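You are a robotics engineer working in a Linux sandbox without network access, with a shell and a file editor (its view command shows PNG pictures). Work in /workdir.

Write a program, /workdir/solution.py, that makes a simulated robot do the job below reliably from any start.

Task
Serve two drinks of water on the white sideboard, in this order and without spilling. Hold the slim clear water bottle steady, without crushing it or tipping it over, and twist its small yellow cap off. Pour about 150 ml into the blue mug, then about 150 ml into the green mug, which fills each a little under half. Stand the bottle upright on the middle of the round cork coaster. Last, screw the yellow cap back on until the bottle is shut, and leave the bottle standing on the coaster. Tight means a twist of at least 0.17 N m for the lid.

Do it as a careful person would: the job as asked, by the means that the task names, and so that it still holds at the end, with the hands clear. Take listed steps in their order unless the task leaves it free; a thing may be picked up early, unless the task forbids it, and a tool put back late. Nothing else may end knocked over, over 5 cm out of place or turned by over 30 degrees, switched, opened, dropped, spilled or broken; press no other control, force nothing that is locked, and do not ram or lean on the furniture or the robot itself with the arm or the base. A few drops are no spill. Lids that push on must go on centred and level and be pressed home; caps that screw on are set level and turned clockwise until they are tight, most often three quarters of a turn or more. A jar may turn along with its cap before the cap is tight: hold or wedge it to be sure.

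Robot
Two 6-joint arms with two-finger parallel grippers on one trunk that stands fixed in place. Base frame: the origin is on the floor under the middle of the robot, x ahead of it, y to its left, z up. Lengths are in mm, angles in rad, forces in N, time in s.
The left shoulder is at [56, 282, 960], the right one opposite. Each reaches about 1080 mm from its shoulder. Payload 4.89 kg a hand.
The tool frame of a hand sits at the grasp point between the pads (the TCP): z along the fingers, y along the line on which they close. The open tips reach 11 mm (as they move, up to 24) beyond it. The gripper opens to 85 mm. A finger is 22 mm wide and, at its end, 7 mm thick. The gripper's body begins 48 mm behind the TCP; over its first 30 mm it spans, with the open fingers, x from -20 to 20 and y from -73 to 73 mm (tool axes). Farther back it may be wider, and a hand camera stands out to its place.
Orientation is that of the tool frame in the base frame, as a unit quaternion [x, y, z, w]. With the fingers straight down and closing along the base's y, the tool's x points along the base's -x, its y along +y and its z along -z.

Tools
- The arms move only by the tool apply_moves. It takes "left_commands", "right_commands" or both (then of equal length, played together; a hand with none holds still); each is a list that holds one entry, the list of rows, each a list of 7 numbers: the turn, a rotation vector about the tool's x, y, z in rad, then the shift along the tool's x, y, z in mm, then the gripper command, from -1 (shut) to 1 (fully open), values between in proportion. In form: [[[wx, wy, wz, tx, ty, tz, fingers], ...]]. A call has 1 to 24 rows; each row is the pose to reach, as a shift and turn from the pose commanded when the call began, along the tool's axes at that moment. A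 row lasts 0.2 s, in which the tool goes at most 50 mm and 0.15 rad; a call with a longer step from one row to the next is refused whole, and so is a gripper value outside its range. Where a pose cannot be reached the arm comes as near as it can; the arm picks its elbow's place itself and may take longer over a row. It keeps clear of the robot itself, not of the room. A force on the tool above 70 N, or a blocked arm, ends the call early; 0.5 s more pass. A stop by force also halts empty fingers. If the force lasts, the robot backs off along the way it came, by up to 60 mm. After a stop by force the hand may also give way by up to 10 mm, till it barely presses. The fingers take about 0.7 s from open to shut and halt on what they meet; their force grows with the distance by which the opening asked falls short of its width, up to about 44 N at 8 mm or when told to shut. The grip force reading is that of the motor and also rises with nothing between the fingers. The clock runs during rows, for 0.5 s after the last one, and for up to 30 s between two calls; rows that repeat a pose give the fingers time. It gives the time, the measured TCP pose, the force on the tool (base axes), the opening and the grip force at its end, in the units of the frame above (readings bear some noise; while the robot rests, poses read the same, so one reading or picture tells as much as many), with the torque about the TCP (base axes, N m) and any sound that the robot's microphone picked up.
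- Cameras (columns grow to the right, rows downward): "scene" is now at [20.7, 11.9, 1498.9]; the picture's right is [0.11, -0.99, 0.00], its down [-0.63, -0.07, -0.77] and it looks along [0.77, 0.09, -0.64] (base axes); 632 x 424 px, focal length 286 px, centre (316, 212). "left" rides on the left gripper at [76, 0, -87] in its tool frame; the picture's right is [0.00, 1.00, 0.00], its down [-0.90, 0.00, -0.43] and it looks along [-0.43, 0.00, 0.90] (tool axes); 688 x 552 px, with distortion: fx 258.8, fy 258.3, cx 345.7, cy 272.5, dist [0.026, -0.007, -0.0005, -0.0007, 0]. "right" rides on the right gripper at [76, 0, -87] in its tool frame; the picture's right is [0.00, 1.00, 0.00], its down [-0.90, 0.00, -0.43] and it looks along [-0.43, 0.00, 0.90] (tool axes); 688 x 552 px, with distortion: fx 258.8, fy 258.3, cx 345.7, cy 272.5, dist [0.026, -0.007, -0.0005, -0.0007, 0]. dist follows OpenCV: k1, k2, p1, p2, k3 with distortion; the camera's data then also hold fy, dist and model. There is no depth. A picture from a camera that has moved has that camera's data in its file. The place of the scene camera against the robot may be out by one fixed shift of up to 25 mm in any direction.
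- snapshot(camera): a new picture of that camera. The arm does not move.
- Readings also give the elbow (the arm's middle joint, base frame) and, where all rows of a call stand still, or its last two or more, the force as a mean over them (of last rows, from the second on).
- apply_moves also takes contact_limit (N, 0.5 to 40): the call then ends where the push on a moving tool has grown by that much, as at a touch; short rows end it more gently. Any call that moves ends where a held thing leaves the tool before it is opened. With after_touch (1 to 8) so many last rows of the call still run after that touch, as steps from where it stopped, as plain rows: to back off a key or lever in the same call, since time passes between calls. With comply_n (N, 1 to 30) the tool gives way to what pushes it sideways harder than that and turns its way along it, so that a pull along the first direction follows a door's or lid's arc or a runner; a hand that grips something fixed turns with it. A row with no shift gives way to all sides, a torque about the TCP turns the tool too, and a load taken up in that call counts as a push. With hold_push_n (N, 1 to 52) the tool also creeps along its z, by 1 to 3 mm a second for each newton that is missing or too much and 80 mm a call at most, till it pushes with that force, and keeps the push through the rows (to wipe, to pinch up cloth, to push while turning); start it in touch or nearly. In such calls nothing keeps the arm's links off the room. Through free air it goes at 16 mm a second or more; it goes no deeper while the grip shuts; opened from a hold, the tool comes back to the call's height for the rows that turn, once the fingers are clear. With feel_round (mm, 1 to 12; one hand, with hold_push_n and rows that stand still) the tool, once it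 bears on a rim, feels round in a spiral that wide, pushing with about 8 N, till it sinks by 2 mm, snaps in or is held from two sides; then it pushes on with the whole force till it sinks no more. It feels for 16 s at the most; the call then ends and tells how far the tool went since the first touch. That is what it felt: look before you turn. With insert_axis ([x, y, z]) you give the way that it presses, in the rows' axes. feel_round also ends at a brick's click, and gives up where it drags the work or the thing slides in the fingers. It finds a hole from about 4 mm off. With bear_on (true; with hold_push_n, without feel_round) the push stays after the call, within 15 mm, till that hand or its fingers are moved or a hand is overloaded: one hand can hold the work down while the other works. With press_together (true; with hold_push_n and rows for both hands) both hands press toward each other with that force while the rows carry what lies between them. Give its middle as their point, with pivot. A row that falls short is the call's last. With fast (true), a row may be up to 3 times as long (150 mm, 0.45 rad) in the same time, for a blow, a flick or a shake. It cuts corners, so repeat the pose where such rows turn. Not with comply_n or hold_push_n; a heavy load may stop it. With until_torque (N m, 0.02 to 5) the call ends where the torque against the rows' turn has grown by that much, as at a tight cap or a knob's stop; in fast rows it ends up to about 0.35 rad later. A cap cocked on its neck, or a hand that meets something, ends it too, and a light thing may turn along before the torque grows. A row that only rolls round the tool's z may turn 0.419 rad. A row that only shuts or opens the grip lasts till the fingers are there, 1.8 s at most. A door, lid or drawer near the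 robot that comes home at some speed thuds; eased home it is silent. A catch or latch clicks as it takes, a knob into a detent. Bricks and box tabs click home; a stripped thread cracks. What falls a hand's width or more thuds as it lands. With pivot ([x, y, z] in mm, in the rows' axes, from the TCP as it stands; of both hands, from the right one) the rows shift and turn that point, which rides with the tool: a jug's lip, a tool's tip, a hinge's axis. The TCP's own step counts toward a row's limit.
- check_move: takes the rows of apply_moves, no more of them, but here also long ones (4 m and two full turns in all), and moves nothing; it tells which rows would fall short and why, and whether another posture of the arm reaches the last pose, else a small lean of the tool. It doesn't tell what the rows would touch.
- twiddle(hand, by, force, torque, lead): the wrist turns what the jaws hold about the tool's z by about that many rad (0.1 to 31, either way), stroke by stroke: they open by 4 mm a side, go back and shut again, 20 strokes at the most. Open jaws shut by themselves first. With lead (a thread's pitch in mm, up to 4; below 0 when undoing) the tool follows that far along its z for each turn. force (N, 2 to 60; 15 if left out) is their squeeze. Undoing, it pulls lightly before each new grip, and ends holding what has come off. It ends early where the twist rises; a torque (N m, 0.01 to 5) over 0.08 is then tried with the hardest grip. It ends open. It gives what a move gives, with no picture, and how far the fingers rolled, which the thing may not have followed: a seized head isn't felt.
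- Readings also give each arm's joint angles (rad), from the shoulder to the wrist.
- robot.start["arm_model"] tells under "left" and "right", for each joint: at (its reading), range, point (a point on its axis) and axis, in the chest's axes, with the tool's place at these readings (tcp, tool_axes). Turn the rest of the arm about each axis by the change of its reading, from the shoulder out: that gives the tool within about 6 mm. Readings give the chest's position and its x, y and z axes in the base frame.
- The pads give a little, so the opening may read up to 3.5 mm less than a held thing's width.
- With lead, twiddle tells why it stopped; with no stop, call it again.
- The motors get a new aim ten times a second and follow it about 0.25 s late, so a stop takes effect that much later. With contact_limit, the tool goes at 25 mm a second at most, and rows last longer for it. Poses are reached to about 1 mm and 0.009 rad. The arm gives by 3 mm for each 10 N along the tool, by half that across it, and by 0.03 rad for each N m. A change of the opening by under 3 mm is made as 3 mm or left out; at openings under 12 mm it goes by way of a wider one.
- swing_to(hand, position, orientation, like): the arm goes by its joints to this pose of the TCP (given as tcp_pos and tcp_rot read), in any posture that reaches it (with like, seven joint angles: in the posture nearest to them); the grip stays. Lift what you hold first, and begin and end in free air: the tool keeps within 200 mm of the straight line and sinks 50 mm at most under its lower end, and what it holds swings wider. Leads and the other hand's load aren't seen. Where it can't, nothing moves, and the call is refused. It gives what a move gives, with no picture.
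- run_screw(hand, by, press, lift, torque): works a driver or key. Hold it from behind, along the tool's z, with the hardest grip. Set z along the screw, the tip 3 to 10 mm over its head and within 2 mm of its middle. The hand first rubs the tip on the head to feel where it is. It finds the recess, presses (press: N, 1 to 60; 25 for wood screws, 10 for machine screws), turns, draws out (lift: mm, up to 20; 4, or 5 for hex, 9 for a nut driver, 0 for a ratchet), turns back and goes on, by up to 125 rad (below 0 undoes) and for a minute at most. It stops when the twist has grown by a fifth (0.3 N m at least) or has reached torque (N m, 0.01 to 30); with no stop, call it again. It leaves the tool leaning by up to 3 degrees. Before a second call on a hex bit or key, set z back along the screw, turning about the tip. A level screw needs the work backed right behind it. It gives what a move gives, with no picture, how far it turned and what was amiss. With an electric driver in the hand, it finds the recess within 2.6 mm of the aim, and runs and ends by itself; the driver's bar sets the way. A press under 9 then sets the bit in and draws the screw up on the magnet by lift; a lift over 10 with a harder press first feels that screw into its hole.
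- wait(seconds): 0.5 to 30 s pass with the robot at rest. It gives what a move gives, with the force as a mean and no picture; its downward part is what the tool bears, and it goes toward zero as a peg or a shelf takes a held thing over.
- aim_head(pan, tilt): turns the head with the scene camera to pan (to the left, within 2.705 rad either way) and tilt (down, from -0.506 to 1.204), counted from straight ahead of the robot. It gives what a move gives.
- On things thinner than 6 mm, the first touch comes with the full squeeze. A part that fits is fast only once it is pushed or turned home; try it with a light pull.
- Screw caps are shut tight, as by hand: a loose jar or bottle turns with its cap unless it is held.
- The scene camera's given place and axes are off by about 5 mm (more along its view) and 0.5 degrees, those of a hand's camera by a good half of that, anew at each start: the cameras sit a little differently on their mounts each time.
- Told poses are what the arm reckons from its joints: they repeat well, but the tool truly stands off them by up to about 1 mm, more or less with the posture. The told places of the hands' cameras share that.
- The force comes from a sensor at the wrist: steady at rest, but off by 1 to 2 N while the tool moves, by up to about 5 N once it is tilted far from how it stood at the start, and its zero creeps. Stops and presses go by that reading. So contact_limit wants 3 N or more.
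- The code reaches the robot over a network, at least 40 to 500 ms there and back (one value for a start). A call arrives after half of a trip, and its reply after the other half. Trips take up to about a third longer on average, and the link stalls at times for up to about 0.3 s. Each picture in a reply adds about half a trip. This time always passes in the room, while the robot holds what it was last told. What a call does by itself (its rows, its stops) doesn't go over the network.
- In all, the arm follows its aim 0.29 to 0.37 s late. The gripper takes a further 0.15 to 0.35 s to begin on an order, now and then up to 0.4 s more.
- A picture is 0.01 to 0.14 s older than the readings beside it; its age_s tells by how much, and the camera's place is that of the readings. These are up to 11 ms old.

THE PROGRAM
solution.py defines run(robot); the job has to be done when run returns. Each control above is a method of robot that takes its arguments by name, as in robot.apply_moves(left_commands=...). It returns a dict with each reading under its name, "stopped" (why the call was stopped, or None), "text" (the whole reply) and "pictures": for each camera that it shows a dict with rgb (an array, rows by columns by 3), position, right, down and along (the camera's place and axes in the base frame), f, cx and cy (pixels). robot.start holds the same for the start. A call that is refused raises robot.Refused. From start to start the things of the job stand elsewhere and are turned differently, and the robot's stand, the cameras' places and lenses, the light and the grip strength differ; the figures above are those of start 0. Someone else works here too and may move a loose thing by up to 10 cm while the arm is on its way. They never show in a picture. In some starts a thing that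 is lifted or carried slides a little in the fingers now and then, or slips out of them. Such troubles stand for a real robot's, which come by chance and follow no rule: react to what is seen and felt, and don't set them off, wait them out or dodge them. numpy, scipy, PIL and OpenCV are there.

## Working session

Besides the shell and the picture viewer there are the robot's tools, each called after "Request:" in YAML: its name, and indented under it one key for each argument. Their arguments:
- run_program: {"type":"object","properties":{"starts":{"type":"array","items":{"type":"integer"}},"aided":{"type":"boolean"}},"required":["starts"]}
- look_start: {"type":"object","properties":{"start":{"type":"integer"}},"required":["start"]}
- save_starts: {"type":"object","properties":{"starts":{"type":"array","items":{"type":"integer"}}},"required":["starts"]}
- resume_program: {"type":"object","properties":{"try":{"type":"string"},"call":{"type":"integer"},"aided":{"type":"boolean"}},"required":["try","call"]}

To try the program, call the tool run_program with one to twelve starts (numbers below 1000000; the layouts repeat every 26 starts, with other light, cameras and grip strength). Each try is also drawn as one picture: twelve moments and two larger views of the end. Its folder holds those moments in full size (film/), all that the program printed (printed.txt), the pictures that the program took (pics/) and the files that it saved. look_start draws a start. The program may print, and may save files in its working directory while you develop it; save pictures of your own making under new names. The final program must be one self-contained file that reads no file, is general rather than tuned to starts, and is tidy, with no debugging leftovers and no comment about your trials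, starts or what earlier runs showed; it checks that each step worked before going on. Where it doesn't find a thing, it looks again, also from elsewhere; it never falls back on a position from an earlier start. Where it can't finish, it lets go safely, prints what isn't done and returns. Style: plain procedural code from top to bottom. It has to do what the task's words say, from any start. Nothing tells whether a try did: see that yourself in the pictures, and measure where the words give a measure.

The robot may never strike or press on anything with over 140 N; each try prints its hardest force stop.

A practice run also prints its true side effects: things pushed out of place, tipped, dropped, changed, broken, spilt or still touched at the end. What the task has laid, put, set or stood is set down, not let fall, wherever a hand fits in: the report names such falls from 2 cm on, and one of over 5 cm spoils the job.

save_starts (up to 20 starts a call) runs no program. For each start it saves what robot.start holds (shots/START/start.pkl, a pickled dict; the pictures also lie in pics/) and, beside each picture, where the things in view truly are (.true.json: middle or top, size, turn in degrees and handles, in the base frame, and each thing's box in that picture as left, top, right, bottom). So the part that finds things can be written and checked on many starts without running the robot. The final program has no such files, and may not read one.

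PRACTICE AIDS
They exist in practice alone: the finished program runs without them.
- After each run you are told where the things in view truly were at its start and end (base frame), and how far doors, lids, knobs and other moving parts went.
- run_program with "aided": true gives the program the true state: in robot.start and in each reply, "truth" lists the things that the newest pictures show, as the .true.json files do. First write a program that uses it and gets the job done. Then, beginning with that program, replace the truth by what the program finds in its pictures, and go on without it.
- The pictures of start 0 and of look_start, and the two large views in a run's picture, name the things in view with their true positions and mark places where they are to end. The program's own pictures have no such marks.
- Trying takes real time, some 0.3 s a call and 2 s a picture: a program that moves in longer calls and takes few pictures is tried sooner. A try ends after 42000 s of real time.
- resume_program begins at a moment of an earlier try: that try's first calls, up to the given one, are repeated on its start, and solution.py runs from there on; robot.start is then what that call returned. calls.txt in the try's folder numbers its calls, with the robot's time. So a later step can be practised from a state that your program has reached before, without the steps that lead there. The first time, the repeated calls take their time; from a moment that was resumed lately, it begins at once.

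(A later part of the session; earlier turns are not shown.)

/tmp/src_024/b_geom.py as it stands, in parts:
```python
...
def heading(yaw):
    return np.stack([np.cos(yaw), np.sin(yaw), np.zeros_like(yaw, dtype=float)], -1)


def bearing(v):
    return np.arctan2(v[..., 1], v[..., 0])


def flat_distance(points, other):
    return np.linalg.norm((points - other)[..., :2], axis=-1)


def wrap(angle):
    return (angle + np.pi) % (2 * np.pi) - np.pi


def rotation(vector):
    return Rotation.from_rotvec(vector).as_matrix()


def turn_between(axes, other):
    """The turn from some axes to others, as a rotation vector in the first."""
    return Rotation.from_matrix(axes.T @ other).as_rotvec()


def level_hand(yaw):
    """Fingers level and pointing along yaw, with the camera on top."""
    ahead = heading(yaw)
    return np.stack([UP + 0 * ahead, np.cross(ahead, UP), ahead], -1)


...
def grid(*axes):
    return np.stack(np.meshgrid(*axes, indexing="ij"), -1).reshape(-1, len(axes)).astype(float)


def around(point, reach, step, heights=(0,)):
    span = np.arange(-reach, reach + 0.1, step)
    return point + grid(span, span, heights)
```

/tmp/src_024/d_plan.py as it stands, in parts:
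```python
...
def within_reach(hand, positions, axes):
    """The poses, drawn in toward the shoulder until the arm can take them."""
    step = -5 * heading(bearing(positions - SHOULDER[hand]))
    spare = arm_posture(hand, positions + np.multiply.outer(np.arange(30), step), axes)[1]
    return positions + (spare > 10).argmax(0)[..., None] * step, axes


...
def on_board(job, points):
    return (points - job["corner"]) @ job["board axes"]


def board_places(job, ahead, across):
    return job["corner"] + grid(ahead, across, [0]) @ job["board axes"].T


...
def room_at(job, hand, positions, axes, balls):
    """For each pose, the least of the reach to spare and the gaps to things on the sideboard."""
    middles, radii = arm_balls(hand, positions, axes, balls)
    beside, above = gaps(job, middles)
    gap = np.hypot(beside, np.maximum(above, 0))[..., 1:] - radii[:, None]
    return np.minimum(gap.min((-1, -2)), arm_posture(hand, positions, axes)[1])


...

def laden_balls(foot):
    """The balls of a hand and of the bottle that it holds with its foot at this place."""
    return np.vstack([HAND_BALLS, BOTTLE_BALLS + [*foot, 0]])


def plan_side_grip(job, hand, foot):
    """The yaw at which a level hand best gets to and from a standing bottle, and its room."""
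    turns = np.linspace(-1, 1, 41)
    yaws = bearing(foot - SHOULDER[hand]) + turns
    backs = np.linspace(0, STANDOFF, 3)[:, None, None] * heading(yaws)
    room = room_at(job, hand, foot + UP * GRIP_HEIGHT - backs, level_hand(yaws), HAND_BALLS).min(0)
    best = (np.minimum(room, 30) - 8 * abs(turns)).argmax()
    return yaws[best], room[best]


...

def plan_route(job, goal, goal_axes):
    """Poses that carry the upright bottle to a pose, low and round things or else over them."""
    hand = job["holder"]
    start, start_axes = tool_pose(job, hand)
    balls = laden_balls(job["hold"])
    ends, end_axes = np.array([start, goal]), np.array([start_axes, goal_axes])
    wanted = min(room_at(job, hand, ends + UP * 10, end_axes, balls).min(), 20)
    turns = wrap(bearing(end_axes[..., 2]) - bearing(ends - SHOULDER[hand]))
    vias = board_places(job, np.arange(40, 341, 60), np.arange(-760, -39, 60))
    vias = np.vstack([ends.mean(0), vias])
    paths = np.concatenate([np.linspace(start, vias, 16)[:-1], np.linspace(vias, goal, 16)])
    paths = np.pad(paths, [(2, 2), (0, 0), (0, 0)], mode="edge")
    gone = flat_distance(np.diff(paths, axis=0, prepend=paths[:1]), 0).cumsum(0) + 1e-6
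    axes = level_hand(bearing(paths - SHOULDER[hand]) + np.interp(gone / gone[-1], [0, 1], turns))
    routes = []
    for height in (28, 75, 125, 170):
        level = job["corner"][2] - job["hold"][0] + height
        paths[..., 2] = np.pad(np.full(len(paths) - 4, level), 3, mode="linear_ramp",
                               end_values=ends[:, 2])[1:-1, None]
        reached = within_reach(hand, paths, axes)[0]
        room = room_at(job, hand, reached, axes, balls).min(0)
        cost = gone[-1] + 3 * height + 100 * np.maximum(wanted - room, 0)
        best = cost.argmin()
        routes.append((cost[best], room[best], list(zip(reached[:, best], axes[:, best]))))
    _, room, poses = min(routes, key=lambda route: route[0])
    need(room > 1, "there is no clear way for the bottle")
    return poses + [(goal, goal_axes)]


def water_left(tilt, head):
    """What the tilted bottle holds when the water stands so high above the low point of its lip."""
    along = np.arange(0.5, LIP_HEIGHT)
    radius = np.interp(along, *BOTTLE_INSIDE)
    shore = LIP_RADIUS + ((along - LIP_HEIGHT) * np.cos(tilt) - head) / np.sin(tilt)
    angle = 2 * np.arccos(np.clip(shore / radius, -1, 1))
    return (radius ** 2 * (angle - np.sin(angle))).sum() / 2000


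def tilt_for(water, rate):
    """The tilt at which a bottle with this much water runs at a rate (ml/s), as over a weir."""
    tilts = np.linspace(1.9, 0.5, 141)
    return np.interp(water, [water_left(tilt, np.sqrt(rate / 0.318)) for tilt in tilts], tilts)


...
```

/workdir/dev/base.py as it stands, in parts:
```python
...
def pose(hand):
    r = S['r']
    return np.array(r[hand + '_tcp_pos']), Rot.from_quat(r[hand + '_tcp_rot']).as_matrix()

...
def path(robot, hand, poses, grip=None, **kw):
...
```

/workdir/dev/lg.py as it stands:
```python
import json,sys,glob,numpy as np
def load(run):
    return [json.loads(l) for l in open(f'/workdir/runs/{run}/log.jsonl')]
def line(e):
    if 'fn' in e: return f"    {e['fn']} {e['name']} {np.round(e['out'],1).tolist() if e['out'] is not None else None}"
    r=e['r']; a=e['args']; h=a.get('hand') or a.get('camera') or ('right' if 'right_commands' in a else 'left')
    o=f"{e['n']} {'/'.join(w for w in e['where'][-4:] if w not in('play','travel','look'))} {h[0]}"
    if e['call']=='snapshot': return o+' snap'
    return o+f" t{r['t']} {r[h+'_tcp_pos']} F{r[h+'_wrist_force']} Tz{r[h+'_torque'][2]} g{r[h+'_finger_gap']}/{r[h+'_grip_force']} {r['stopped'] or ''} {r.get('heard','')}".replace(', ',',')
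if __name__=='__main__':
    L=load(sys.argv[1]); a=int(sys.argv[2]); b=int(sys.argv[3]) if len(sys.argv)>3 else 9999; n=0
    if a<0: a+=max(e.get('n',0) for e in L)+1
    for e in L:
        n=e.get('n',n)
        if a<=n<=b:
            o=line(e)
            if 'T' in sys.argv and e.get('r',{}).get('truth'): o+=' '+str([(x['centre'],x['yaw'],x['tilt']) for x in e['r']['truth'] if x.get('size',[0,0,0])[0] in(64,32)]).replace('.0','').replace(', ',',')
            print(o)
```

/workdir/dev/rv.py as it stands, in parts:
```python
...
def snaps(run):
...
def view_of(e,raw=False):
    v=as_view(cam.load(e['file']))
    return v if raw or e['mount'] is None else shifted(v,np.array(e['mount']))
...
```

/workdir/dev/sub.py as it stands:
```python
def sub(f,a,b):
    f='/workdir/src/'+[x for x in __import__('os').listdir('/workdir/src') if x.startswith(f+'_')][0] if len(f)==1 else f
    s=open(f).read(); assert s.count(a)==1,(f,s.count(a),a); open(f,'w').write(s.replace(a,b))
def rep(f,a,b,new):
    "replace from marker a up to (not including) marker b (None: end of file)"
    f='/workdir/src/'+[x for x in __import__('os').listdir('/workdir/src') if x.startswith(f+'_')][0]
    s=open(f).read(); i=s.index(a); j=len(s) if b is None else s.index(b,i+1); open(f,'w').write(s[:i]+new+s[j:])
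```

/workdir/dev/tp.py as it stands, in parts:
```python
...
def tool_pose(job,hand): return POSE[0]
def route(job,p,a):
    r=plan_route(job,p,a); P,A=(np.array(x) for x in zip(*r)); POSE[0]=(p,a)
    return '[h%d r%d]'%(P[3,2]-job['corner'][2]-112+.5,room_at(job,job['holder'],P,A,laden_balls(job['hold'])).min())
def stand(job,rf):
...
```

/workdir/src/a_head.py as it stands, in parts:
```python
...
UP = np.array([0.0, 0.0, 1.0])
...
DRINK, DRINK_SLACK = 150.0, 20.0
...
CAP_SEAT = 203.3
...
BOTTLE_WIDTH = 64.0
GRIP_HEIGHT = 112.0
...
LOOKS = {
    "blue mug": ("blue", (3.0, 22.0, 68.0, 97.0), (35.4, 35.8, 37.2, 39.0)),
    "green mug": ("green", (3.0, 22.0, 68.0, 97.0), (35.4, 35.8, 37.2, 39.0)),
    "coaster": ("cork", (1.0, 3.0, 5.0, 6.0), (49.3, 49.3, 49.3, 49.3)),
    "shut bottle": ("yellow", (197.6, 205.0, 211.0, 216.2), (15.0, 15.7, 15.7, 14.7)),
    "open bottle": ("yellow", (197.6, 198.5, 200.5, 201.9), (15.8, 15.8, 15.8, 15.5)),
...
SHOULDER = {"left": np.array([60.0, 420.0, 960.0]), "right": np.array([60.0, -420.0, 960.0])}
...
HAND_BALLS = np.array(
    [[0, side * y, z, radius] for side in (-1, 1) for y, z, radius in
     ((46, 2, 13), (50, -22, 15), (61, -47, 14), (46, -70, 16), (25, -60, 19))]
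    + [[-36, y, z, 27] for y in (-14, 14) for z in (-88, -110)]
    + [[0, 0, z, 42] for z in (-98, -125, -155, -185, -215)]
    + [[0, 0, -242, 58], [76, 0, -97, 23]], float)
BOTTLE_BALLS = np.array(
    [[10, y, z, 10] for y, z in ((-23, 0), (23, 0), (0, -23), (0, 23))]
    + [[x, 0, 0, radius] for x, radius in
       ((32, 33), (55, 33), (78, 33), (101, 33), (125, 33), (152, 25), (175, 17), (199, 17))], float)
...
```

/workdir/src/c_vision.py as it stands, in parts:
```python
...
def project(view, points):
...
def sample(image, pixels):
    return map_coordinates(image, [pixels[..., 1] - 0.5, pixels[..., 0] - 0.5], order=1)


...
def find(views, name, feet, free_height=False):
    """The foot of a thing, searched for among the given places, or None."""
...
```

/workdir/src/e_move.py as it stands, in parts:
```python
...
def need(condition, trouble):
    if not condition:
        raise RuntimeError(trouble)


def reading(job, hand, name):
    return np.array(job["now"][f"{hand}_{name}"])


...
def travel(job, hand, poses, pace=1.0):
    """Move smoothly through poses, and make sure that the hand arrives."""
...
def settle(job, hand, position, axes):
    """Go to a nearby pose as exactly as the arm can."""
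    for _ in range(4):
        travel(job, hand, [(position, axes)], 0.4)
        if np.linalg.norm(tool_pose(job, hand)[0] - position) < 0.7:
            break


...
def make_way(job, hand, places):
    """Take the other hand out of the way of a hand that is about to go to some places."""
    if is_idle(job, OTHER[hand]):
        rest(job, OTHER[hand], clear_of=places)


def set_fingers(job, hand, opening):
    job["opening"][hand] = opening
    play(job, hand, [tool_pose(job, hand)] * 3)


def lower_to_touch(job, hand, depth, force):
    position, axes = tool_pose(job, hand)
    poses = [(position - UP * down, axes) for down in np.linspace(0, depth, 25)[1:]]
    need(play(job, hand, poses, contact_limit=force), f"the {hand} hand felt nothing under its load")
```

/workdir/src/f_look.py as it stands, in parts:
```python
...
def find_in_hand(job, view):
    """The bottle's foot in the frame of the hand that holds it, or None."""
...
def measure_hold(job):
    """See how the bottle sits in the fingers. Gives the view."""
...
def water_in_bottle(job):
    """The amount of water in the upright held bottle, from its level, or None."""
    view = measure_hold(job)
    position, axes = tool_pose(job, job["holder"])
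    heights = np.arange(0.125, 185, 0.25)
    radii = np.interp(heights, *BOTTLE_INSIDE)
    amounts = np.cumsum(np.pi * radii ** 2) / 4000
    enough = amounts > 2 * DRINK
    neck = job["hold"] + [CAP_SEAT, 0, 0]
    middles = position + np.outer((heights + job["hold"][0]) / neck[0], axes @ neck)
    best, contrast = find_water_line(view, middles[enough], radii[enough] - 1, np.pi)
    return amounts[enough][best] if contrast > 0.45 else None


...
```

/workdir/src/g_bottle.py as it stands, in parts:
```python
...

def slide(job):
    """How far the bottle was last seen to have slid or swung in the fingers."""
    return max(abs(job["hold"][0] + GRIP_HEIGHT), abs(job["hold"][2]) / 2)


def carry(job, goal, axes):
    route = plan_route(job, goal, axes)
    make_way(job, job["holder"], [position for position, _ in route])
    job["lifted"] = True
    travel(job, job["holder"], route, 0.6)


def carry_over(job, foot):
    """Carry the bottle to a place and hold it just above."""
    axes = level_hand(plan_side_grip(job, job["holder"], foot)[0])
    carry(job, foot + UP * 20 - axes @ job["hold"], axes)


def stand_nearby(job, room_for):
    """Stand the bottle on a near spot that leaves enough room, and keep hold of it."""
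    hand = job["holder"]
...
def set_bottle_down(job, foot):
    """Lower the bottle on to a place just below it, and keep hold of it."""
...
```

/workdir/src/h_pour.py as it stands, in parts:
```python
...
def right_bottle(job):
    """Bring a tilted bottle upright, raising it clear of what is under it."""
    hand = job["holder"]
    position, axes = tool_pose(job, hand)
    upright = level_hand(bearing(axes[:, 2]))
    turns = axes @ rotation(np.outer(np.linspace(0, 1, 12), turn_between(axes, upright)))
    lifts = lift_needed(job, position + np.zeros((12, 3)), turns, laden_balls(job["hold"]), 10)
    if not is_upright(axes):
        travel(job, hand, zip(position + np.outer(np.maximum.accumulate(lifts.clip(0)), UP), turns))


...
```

```bash
cd /workdir && cat > /tmp/s.py <<'EOF'
exec(open('/workdir/dev/rv.py').read())
for run in sorted(os.listdir('runs')):
    if run<'016': continue
    try: L=[e for e in load(run) if 'call' in e and e['call']!='snapshot']
    except: continue
    o=run[:3]+run[9:]; rows=0
    for k,e in enumerate(L):
        if e['call']=='twiddle':
            a=tool_pose({'now':L[k-1]['r']},'right'); b=tool_pose({'now':e['r']},'right'); o+=' tw%.1f dz%.0f'%(turn_between(a[1],b[1])[2],b[0][2]-a[0][2])
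        if 'hop' in e['where'] and e['job']['opening']['right']<30 and 'right_commands' in e['args']:
            rows+=e['args']['right_commands'][0]
            if e['r']['right_finger_gap']<27: o+=' DROP'
        elif rows: o+=' %s%d'%('v' if 'put_cap_down' in e['where'] and 'put_cap_down' in L[k-1]['where'] else '^',rows); rows=0
    print(o)
EOF
python3 /tmp/s.py | cut -c1-200 | head -50
```

```text
01653
01654 tw-2.5 dz8 ^23 ^16
01656 tw-2.4 dz8 ^26 ^15
01658 tw-2.5 dz8 ^28 v14 ^20
01664 tw-2.5 dz8 ^26 v14
01669 tw-2.5 dz8 ^28 v14 ^17
01675 tw-2.5 dz8 ^28 v17
01677 tw-2.5 dz8 ^23
017101 tw-2.5 dz8 ^28 v13 ^23
017103 tw-2.4 dz9 ^23 v13 ^13 ^17
017109 tw-2.5 dz8 ^23
017111 tw-2.5 dz9 ^28
017112 tw-2.5 dz8 ^22 ^16
017113 tw-2.5 dz8 ^28 DROP
01779 tw-2.5 dz8 ^28 ^15 ^30 ^32
01790 tw-2.5 dz8 ^26 v13 ^30
01879
019103 tw-2.4 dz8 ^47 ^17 ^17 ^17 ^17
019109 tw-2.4 dz9 ^47 ^17 ^17 ^17 ^17
019111 tw-2.5 dz8 v36
019113 tw-2.5 dz9 v34
01958 tw-2.5 dz8 v34
01969 tw-2.5 dz8 v34
01979 tw-2.5 dz8 v36
01990 tw-2.5 dz8 v34
020103 tw-2.5 dz9 v36 ^26
020111 tw-2.5 dz7 v36 ^26 v28 ^26 v28 ^26 v28 ^26
02039 tw-2.5 dz8 v34 v43 ^22
02048 tw-2.5 dz8 v19 v16 v54 ^26
021109 tw-2.4 dz8 v34 ^26
021111 tw-2.5 dz9 v36
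021130 tw-2.5 dz9 v34 ^26
02190 tw-2.5 dz8 v36 ^21
02290
023111 ^26
024133 tw-2.4 dz8 v34 ^21 v28 ^26
024140 tw-2.5 dz8 v34 ^26
024156 tw-2.5 dz9 v34 v52 ^26
024157 tw-2.5 dz9 v36 ^26
025188 tw-2.5 dz8 v34 ^17
025194
025195 tw-2.5 dz8 v23 v21 ^21 v21 ^21
025207 tw-2.5 dz8 DROP ^24 v47 ^21 v22 ^21 v22 ^21 v22 v42 v42
```

```bash
cd /workdir && cat > /tmp/e.py <<'EOF'
import sys; sys.path.insert(0,'dev')
from sub import sub,rep
sub('d','for height in (28, 75, 125, 170):','for height in (28, 52, 75, 125, 170):')
sub('d','cost = gone[-1] + 3 * height + 100','cost = gone[-1] + 10 * height + 200')
EOF
python3 /tmp/e.py; timeout 500 python3 dev/tp.py 2>&1 | grep -o "^[0-9]*\|\[h[0-9]* r-\?[0-9]*\]\|FAIL.*" | tr '\n' ' ' | sed 's/\] \([0-9]\)/]\n\1/g' | head -30
```

```text
0 [h28 r36] [h28 r13] [h28 r13] [h28 r18]
1 [h75 r27] [h28 r13] [h125 r8] [h75 r17]
2 [h75 r28] [h125 r13] [h125 r13] [h28 r18]
3 [h28 r87] [h28 r12] [h125 r13] [h28 r18]
4 [h28 r58] [h28 r12] [h125 r10] [h28 r10]
5 [h125 r18] [h28 r13] [h125 r11] [h125 r11]
6 [h28 r72] [h28 r13] [h28 r13] [h28 r18]
7 [h75 r23] [h125 r8] [h125 r13] [h28 r18]
8 [h75 r25] [h75 r13] [h125 r13] [h28 r18]
9 [h28 r89] [h28 r13] [h125 r13] [h28 r18]
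10 [h75 r28] [h75 r13] [h125 r13] [h28 r18]
11 [h28 r43] [h28 r13] [h28 r13] [h125 r18]
12 [h28 r27] [h28 r13] [h125 r13] [h28 r18] [h28 r18]
13 [h125 r30] [h52 r13] [h28 r13] [h75 r18]
14 [h75 r29] [h75 r13] [h125 r9] [h52 r18]
15 [h125 r29] [h28 r13] [h52 r8] [h52 r18]
16 [h125 r24] [h125 r13] [h125 r13] [h28 r18]
17 [h28 r23] [h28 r13] [h125 r11] [h28 r11]
18 [h28 r50] [h28 r13] [h28 r10] [h125 r10]
19 [h28 r48] [h28 r13] [h125 r13] [h52 r18]
20 [h28 r15] [h28 r13] [h125 r13] [h125 r18]
21 [h28 r21] [h28 r13] [h28 r13] [h28 r18]
22 [h75 r29] [h75 r13] [h125 r11] [h28 r11]
23 [h28 r26] [h28 r11] [h125 r11] [h28 r18] [h28 r19]
24 [h125 r29] [h125 r9] [h125 r13] [h28 r18]
25 [h75 r21] [h28 r13] [h28 r18] [h28 r11] [h28 r11] 
```

```bash
cd /workdir && cat > /tmp/e.py <<'EOF'
import sys; sys.path.insert(0,'dev')
from sub import sub,rep
rep('d','def plan_route','def water_left','''def detours(job, start, goal):
    """Paths between two points, each by way of two corners over the sideboard."""
    shifts = grid([0, -55, -110, -190], [0, -100, 100], [0]) @ job["board axes"].T
    corners = [[end + shift for shift in shifts
                if on_board(job, end + shift)[0] > min(35, on_board(job, end)[0] - 1)]
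               for end in (start, goal)]
    first, second = np.swapaxes(list(itertools.product(*corners)), 0, 1)
    return np.concatenate([np.linspace(start, first, 8), np.linspace(first, second, 22)[1:-1],
                           np.linspace(second, goal, 8)])


def plan_route(job, goal, goal_axes):
    """Poses that carry the upright bottle to a pose, low and round things or else over them."""
    hand = job["holder"]
    start, start_axes = tool_pose(job, hand)
    balls = laden_balls(job)
    ends, end_axes = np.array([start, goal]), np.array([start_axes, goal_axes])
    wanted = min(room_at(job, hand, ends + UP * 10, end_axes, balls).min(), 20)
    turns = wrap(bearing(end_axes[..., 2]) - bearing(ends - SHOULDER[hand]))
    paths = np.pad(detours(job, start, goal), [(2, 2), (0, 0), (0, 0)], mode="edge")
    gone = flat_distance(np.diff(paths, axis=0, prepend=paths[:1]), 0).cumsum(0) + 1e-6
    axes = level_hand(bearing(paths - SHOULDER[hand]) + np.interp(gone / gone[-1], [0, 1], turns))
    routes = []
    for height in (28, 52, 75, 125, 170):
        level = job["corner"][2] - job["hold"][0] + height
        paths[..., 2] = np.pad(np.full(len(paths) - 4, level), 3, mode="linear_ramp",
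                               end_values=ends[:, 2])[1:-1, None]
        reached = within_reach(hand, paths, axes)[0]
        room = room_at(job, hand, reached, axes, balls).min(0)
        cost = gone[-1] + 10 * height + 200 * np.maximum(wanted - room, 0)
        best = cost.argmin()
        routes.append((cost[best], room[best], list(zip(reached[:, best], axes[:, best]))))
        if room[best] > wanted - 1:
            break
    _, room, poses = min(routes, key=lambda route: route[0])
    need(room > min(1, wanted - 3), "there is no clear way for the bottle")
    return poses + [(goal, goal_axes)]


''')
rep('d','def laden_balls','def plan_side_grip','''def slide(job):
    """How far the bottle was last seen to have slid or swung in the fingers."""
    return max(abs(job["hold"][0] + GRIP_HEIGHT), abs(job["hold"][2]) / 2)


def along_bottle(job, heights):
    """Points of the held bottle's axis in the tool frame. If it has slid, it leans about the pads."""
    points = job["hold"] + np.multiply.outer(heights, [1.0, 0, 0])
    if slide(job) > 4:
        points[..., 1:] *= points[..., :1] / (job["hold"][0] + CAP_SEAT)
    return points


def laden_balls(job):
    """The balls of a hand and of the bottle that it holds."""
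    middles = along_bottle(job, BOTTLE_BALLS[:, 0]) + BOTTLE_BALLS[:, :3] * [0, 1, 1]
    return np.vstack([HAND_BALLS, np.column_stack([middles, BOTTLE_BALLS[:, 3]])])


''')
import re
for f in ('src/d_plan.py','src/h_pour.py','dev/tp.py'):
    s=open(f).read().replace('laden_balls(job["hold"])','laden_balls(job)').replace("laden_balls(job['hold'])",'laden_balls(job)'); open(f,'w').write(s)
rep('g','def slide','def carry(','')
sub('f','''    neck = job["hold"] + [CAP_SEAT, 0, 0]
    middles = position + np.outer((heights + job["hold"][0]) / neck[0], axes @ neck)
''','''    middles = position + along_bottle(job, heights) @ axes.T
''')
s=open('dev/tp.py').read().replace("r=plan_route(job,p,a);","t=time.time(); r=plan_route(job,p,a); t=time.time()-t;").replace("'[h%d r%d]'%(","'[h%d r%d t%d]'%(").replace("laden_balls(job)).min())","laden_balls(job)).min(),t)"); open('dev/tp.py','w').write(s)
EOF
python3 /tmp/e.py; timeout 580 python3 dev/tp.py 2>&1 | grep -o "^[0-9]*\|\[h[0-9]* r-\?[0-9]* t[0-9]*\]\|FAIL.*\|.*Error.*" | tr '\n' ' ' | sed 's/\] \([0-9]\)/]\n\1/g' | head -30
```

```text
0 [h28 r36 t0] [h28 r13 t0] [h28 r13 t0] [h28 r18 t0]
1 [h125 r29 t0] [h28 r13 t0] [h75 r8 t0] [h75 r17 t0]
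2 [h125 r30 t0] [h125 r13 t1] [h125 r13 t0] [h28 r18 t0]
3 [h28 r87 t0] [h28 r12 t0] [h125 r13 t1] [h28 r18 t0]
4 [h28 r58 t0] [h28 r12 t0] [h28 r10 t0] [h28 r10 t0]
5 [h125 r18 t0] [h28 r13 t0] [h125 r11 t0] [h125 r11 t0]
6 [h28 r72 t0] [h28 r13 t0] [h28 r13 t0] [h28 r18 t0]
7 [h125 r29 t0] [h125 r8 t0] [h125 r13 t0] [h28 r18 t0]
8 [h75 r25 t1] [h125 r13 t1] [h125 r13 t0] [h28 r18 t0]
9 [h28 r89 t0] [h28 r13 t0] [h125 r13 t0] [h28 r18 t0]
10 [h75 r28 t1] [h75 r13 t1] [h125 r13 t0] [h28 r18 t0]
11 [h28 r43 t0] [h28 r13 t0] [h28 r13 t0] [h125 r18 t0]
12 [h28 r23 t0] [h28 r13 t0] [h28 r13 t0] [h28 r18 t0] [h28 r18 t0]
13 [h125 r30 t0] [h125 r13 t0] [h28 r13 t0] [h125 r18 t0]
14 [h75 r29 t0] [h125 r13 t0] [h125 r9 t0] [h52 r18 t0]
15 [h125 r29 t0] [h28 r13 t0] [h52 r8 t0] [h52 r18 t0]
16 [h125 r24 t0] [h125 r13 t1] [h125 r13 t0] [h28 r18 t0]
17 [h28 r23 t0] [h28 r13 t0] [h28 r11 t0] [h28 r11 t0]
18 [h28 r50 t0] [h28 r13 t0] [h28 r10 t0] [h125 r10 t1]
19 [h28 r48 t0] [h28 r13 t0] [h52 r13 t0] [h28 r18 t0]
20 [h28 r15 t0] [h28 r13 t0] [h125 r13 t0] [h125 r18 t0]
21 [h28 r21 t0] [h28 r13 t0] [h28 r13 t0] [h28 r18 t0]
22 [h125 r29 t0] [h125 r13 t0] [h125 r11 t0] [h28 r11 t0]
23 [h28 r26 t0] [h28 r11 t0] [h28 r11 t0] [h28 r18 t0] [h28 r19 t0]
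24 [h125 r29 t0] [h125 r9 t0] [h125 r13 t0] [h28 r18 t0]
25 [h75 r21 t0] [h28 r13 t0] [h28 r18 t0] [h28 r11 t0] [h28 r11 t0] 
```

```bash
cd /workdir && cat > /tmp/e.py <<'EOF'
import sys; sys.path.insert(0,'dev')
from sub import sub,rep
rep('d','def detours','def plan_route','''def detours(job, start, goal):
    """Paths between two points by way of one or two corners over the sideboard."""
    shifts = grid([0, -55, -110, -190], [0, -100, 100], [0]) @ job["board axes"].T
    near = [(end + shifts)[on_board(job, end + shifts)[:, 0] > min(35, on_board(job, end)[0] - 1)]
            for end in (start, goal)]
    anywhere = board_places(job, np.arange(40, 341, 60), np.arange(-760, -39, 60))
    first, second = np.swapaxes([*itertools.product(*near), *zip(anywhere, anywhere)], 0, 1)
    legs = np.array([first - start, second - first, goal - second])
    lengths = flat_distance(legs, 0) + 1e-6
    gone = np.linspace(0, lengths.sum(0), 36)[:, None] - lengths.cumsum(0) + lengths
    return start + (np.clip(gone / lengths, 0, 1)[..., None] * legs).sum(1)


''')
rep('f','def find_in_hand','def measure_hold','''def find_in_hand(job, view):
    """The bottle's foot in the frame of the hand, as if it hung straight from its neck, or None."""
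    position, axes = tool_pose(job, job["holder"])
    squash = np.ones(3)
    if job["bottle"] == "open bottle":
        squash[1] = (reading(job, job["holder"], "finger_gap") + 1.2) / BOTTLE_WIDTH
    feet = around(-UP * GRIP_HEIGHT, 20, 2, np.arange(-40, 20, 1.5))
    for swing in (0.0, -0.33, 0.33):
        hand_axes = level_hand(0.0) @ rotation([0.0, swing, 0.0])
        righted = hand_axes @ axes.T
        upright = dict(view, position=righted @ (view["position"] - position) / squash,
                       axes=squash[:, None] * righted @ view["axes"])
        foot = find([upright], job["bottle"], feet, True)
        if foot is not None:
            return (foot + UP * CAP_SEAT) @ hand_axes - [CAP_SEAT, 0, 0]
    return None


''')
sub('g','''        set_fingers(job, hand, opening)
        if opening < 60''','''        set_fingers(job, hand, opening)
        job["now"] = job["robot"].wait(seconds=0.7)
        if opening < 60''')
rep('g','def carry(','def carry_over','''def carry(job, goal, axes):
    """Carry the upright bottle to a pose. If it stood, first see that it comes up with the hand."""
    hand, route = job["holder"], plan_route(job, goal, axes)
    make_way(job, hand, [position for position, _ in route])
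    if not job["lifted"]:
        job["lifted"] = True
        travel(job, hand, route[:3], 0.4)
        measure_hold(job)
        if slide(job) > 10:
            set_bottle_down(job, job["places"][job["bottle"]])
            raise RuntimeError("the bottle slid down as it was lifted")
        route = route[3:]
    travel(job, hand, route, 0.6)


''')
rep('g','def set_bottle_down','def grip_afresh','''def set_bottle_down(job, foot):
    """Lower the bottle on to a place just below it, right it if it leans, and keep hold of it."""
    hand = job["holder"]
    axes = level_hand(bearing(tool_pose(job, hand)[1][:, 2]))
    measure_hold(job)
    to_foot = axes @ along_bottle(job, 0)
    settle(job, hand, foot + UP * 6 - to_foot, axes)
    lower_to_touch(job, hand, 18, 5)
    position = tool_pose(job, hand)[0]
    job["places"][job["bottle"]], job["lifted"] = position + to_foot, False
    if abs(lean := to_foot @ axes[:, 2]) > 15:
        travel(job, hand, [(position + lean * axes[:, 2], axes)], 0.1)


''')
sub('h','''    running = tilt_for(np.linspace(job["water"], left, rows), amount / (0.2 * rows))''','''    lag = STREAM_LAG * max(2 * DRINK - left, 0)
    running = tilt_for(np.linspace(job["water"], left - lag, rows), amount / (0.2 * rows))''')
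sub('h','''as fast as the bottle empties."""''','''as fast as the bottle empties.

    The emptier and so the flatter the bottle is, the more the stream lags behind the tilt.
    """''')
sub('a','POUR_RATE = 36.0','POUR_RATE, STREAM_LAG = 36.0, 0.07')
sub('a','TRIES = 6','TRIES = 10')
EOF
python3 /tmp/e.py; timeout 580 python3 dev/tp.py 2>&1 | grep -o "^[0-9]*\|\[h[0-9]* r-\?[0-9]* t[0-9]*\]\|FAIL.*\|.*Error.*" | tr '\n' ' ' | sed 's/\] \([0-9]\)/] | \1/g; s/ t[0-9]//g; s/\[h//g; s/\]//g' | head -30
cat > /tmp/s.py <<'EOF'
exec(open('/workdir/dev/rv.py').read())
e=[e for e in snaps('025_start194') if e['n']==34][0]
job=dict(holder='left',now=e['now'],bottle='shut bottle'); job['hold']=find_in_hand(job,view_of(e)); print(job['hold'],along_bottle(job,0))
# hollow test
def hollow(v,foot):
    sp=heading(bearing(v['position']-foot)+np.linspace(-1.2,1.2,25)); R=v['rgb'][...,0]
    rim,ins=(sample(R,project(v,foot+UP*12.7+np.multiply.outer(r,sp))) for r in (np.arange(12.5,15.6,.5),np.arange(8,12.1,.5)))
    return np.median(ins.min(0)/rim.max(0))
for run in sorted(os.listdir('runs')):
    if run<'016': continue
    try: S={e['n']:e for e in snaps(run)}; L=load(run)
    except: continue
    o=''
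    for k,e in enumerate(L):
        if e.get('fn')=='find' and e['where'][-1]=='pick_cap_up' and e['out']:
            ns=[x['n'] for x in L[:k] if x.get('call')=='snapshot'][-2:]
            o+=' '+'/'.join('%.2f'%hollow(view_of(S[n]),np.array(e['out'])) for n in ns)+' z%.1f'%(e['out'][2]-S[ns[0]]['job']['corner'][2])
    if o: print(run,o)
EOF
python3 /tmp/s.py | cut -c1-200 | head -40
```

```text
0 28 r36 28 r13 28 r13 28 r18 | 1 75 r26 28 r13 75 r8 75 r17 | 2 75 r28 125 r13 125 r13 28 r18 | 3 28 r87 28 r12 125 r13 28 r18 | 4 28 r58 28 r12 28 r10 28 r10 | 5 125 r18 28 r13 125 r11 125 r11 | 6 28 r72 28 r13 28 r13 28 r18 | 7 75 r23 125 r8 125 r13 28 r18 | 8 75 r25 75 r13 125 r13 28 r18 | 9 28 r89 28 r13 125 r13 28 r18 | 10 75 r27 75 r13 125 r13 28 r18 | 11 28 r43 28 r13 28 r13 125 r18 | 12 28 r27 28 r13 28 r13 28 r18 28 r18 | 13 125 r30 52 r13 28 r13 75 r18 | 14 75 r29 75 r13 125 r9 52 r18 | 15 125 r29 28 r13 52 r8 52 r18 | 16 125 r24 125 r13 125 r13 28 r18 | 17 28 r23 28 r13 28 r11 28 r11 | 18 28 r50 28 r13 28 r10 125 r10 | 19 28 r48 28 r13 52 r13 28 r18 | 20 28 r15 28 r13 125 r13 125 r18 | 21 28 r21 28 r13 28 r13 28 r18 | 22 75 r29 75 r13 125 r11 28 r11 | 23 28 r26 28 r11 28 r11 28 r18 28 r19 | 24 125 r29 125 r9 125 r13 28 r18 | 25 75 r21 28 r13 28 r18 28 r11 28 r11 [-143.2   10.2  -19.1] [-143.2  -24.4   45.5]
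016_start58  0.96/0.98 z-0.9
016_start69  0.95/0.97 z-0.8
017_start101  0.87/0.93 z1.7
017_start103  0.91/0.96 z0.5
017_start90  0.87/0.93 z-0.3
020_start103  0.91/0.93 z-0.1
020_start111  0.92/0.93 z1.5 0.91/0.97 z1.7 0.90/0.94 z2.3 0.91/0.96 z2.0
020_start39  0.89/0.92 z0.0 0.89/0.94 z1.1 0.91/0.96 z0.7
020_start48  0.95/0.95 z0.8 0.90/0.91 z0.9
021_start109  0.92/0.93 z1.7
021_start130  0.93/0.94 z-0.1
021_start90  0.92/0.95 z-0.6
023_start111  0.94/0.94 z2.1
024_start133  0.89/0.97 z1.2 0.90/0.95 z1.5
024_start140  0.89/0.92 z3.1
024_start156  0.94/0.95 z0.6 0.94/0.95 z0.5
024_start157  0.90/0.91 z1.7
025_start188  0.88/0.95 z0.3
025_start195  0.91/0.95 z0.1 0.91/0.96 z0.7
025_start207  0.34/0.48 z5.2 0.36/0.51 z4.6 0.37/0.49 z4.4 0.36/0.49 z4.9 0.39/0.51 z4.7 0.35/0.54 z4.6
```

```bash
cd /workdir && cat > /tmp/s.py <<'EOF'
exec(open('/workdir/dev/rv.py').read())
s=pickle.load(open('shots/0/start.pkl','rb')); m=s['arm_model']['right']; print([j['range'] for j in (m['joints'] if 'joints' in m else m)])
o=''
for run in sorted(os.listdir('runs')):
    if run<'016': continue
    try: L=[e for e in load(run) if 'call' in e and e['call']!='snapshot']
    except: continue
    r=np.array([e['r']['right_joint angles'][6] for e in L]); t=[e['r']['right_joint angles'][6] for e in L if e['call']=='twiddle']
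    o+=' | %s %.1f..%.1f %s'%(run[:3]+run[9:],r.min(),r.max(),np.round(t,1))
print(o)
EOF
python3 /tmp/s.py | cut -c1-2000 | head
```

```text
Traceback (most recent call last):
  File "/tmp/s.py", line 2, in <module>
    s=pickle.load(open('shots/0/start.pkl','rb')); m=s['arm_model']['right']; print([j['range'] for j in (m['joints'] if 'joints' in m else m)])
                                                                                     ~^^^^^^^^^
TypeError: string indices must be integers, not 'str'
```

```bash
cd /workdir && sed -i 's/print(\[j\[.range.\].*$/print(str(m)[:900])/' /tmp/s.py && python3 /tmp/s.py | cut -c1-2000 | head
```

```text
{'at': [0.20979, 0.0459, 0.0, 1.409, 1.45508, 1.57062, 0.20961], 'range': [[-2.96706, 2.96706], [-1.65806, 1.95477], [0.0, 0.0], [0.03491, 2.86234], [-1.15192, 4.76475], [-2.96706, 2.96706], [-3.05433, 3.05433]], 'point': [[60.0, -420.0, 0.0], [31.3, -285.0, 0.0], [31.3, -285.0, 0.0], [77.6, -409.1, 424.6], [458.5, -328.0, 469.9], [432.0, -203.8, 469.9], [529.9, -183.0, 369.9]], 'axis': [[0.0, 0.0, 1.0], [-0.2082, 0.9781, 0.0], [0.0, 0.0, 0.0], [-0.2082, 0.9781, 0.0], [0.2082, -0.9781, 0.0], [-0.9781, -0.2082, -0.0002], [0.0001, 0.0002, -1.0]], 'slides': [False, False, False, False, False, False, False], 'tcp': [529.9, -183.0, 227.8], 'tool_axes': [[-1.0, 0.0, -0.0001], [0.0, 1.0, 0.0002], [0.0001, 0.0002, -1.0]]}
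 | 01653 -0.3..0.6 [] | 01654 -2.6..1.3 [-2.6] | 01656 -2.6..1.3 [-2.6] | 01658 -2.6..1.3 [-2.6] | 01664 -2.6..1.3 [-2.6] | 01669 -2.6..1.3 [-2.6] | 01675 -2.6..1.3 [-2.6] | 01677 -2.6..1.3 [-2.6] | 017101 -2.6..1.3 [-2.6] | 017103 -2.6..1.3 [-2.6] | 017109 -2.6..1.3 [-2.6] | 017111 -2.6..1.3 [-2.6] | 017112 -2.6..1.3 [-2.6] | 017113 -2.6..1.3 [-2.6] | 01779 -2.6..1.3 [-2.6] | 01790 -2.6..1.3 [-2.6] | 01879 -1.7..-1.7 [] | 019103 -2.6..1.3 [-2.6] | 019109 -2.6..1.3 [-2.6] | 019111 -2.6..1.3 [-2.6] | 019113 -2.6..1.3 [-2.6] | 01958 -2.6..1.3 [-2.6] | 01969 -2.6..1.3 [-2.6] | 01979 -2.6..1.3 [-2.6] | 01990 -2.6..1.3 [-2.6] | 020103 -2.6..1.3 [-2.6] | 020111 -2.6..1.3 [-2.6] | 02039 -2.6..1.3 [-2.6] | 02048 -2.7..1.3 [-2.7] | 021109 -2.6..1.3 [-2.6] | 021111 -2.6..1.3 [-2.6] | 021130 -2.6..1.3 [-2.6] | 02190 -2.6..1.3 [-2.6] | 02290 -1.9..1.2 [] | 023111 -1.7..1.3 [] | 024133 -2.6..1.3 [-2.6] | 024140 -2.6..1.3 [-2.6] | 024156 -2.6..1.3 [-2.6] | 024157 -2.6..1.3 [-2.6] | 025188 -2.6..1.3 [-2.6] | 025194 -0.7..0.4 [] | 025195 -2.6..1.3 [-2.6] | 025207 -2.6..1.4 [-2.6]
```

```bash
cd /workdir && cat > /tmp/s.py <<'EOF'
exec(open('/workdir/dev/rv.py').read())
run='025_start207'; S={e['n']:e for e in snaps(run)}; L=load(run)
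LOOKS['up']=("yellow",(0.3,5.0,11.0,12.7),(14.7,15.7,15.7,15.7))
for k,e in enumerate(L):
    if e.get('fn')=='find' and e['where'][-1]=='pick_cap_up' and e['out']:
        V=[view_of(S[x['n']]) for x in L[k-4:k] if x.get('call')=='snapshot']; f=np.array(e['out']); g=np.r_[f[:2],828.3]
        print(f,find(V,'cap',around(g,8,1)),find(V,'up',around(g,8,1),True),find(V,'up',around(g,8,1)))
EOF
python3 /tmp/s.py | head
```

```text
[ 675.7 -441.4  833.5] [ 677.4 -441.5  828.3] [ 675.6 -441.4  830.5] [ 676.2 -441.4  828.3]
[ 828.7 -162.6  832.9] [ 830.1 -162.1  828.3] [ 828.6 -162.6  830.1] [ 829.  -162.4  828.3]
[ 824.6 -160.1  832.6] [ 826.  -159.7  828.3] [ 824.4 -160.1  829.8] [ 824.8 -160.   828.3]
[ 823.3 -162.8  833.2] [ 824.8 -162.3  828.3] [ 823.2 -162.8  830.3] [ 823.7 -162.5  828.3]
[ 823.3 -160.   833. ] [ 824.7 -159.6  828.3] [ 823.2 -160.1  830.1] [ 823.6 -159.9  828.3]
[ 825.3 -162.4  832.8] [ 826.7 -162.1  828.3] [ 825.1 -162.4  830.2] [ 825.6 -162.2  828.3]
```

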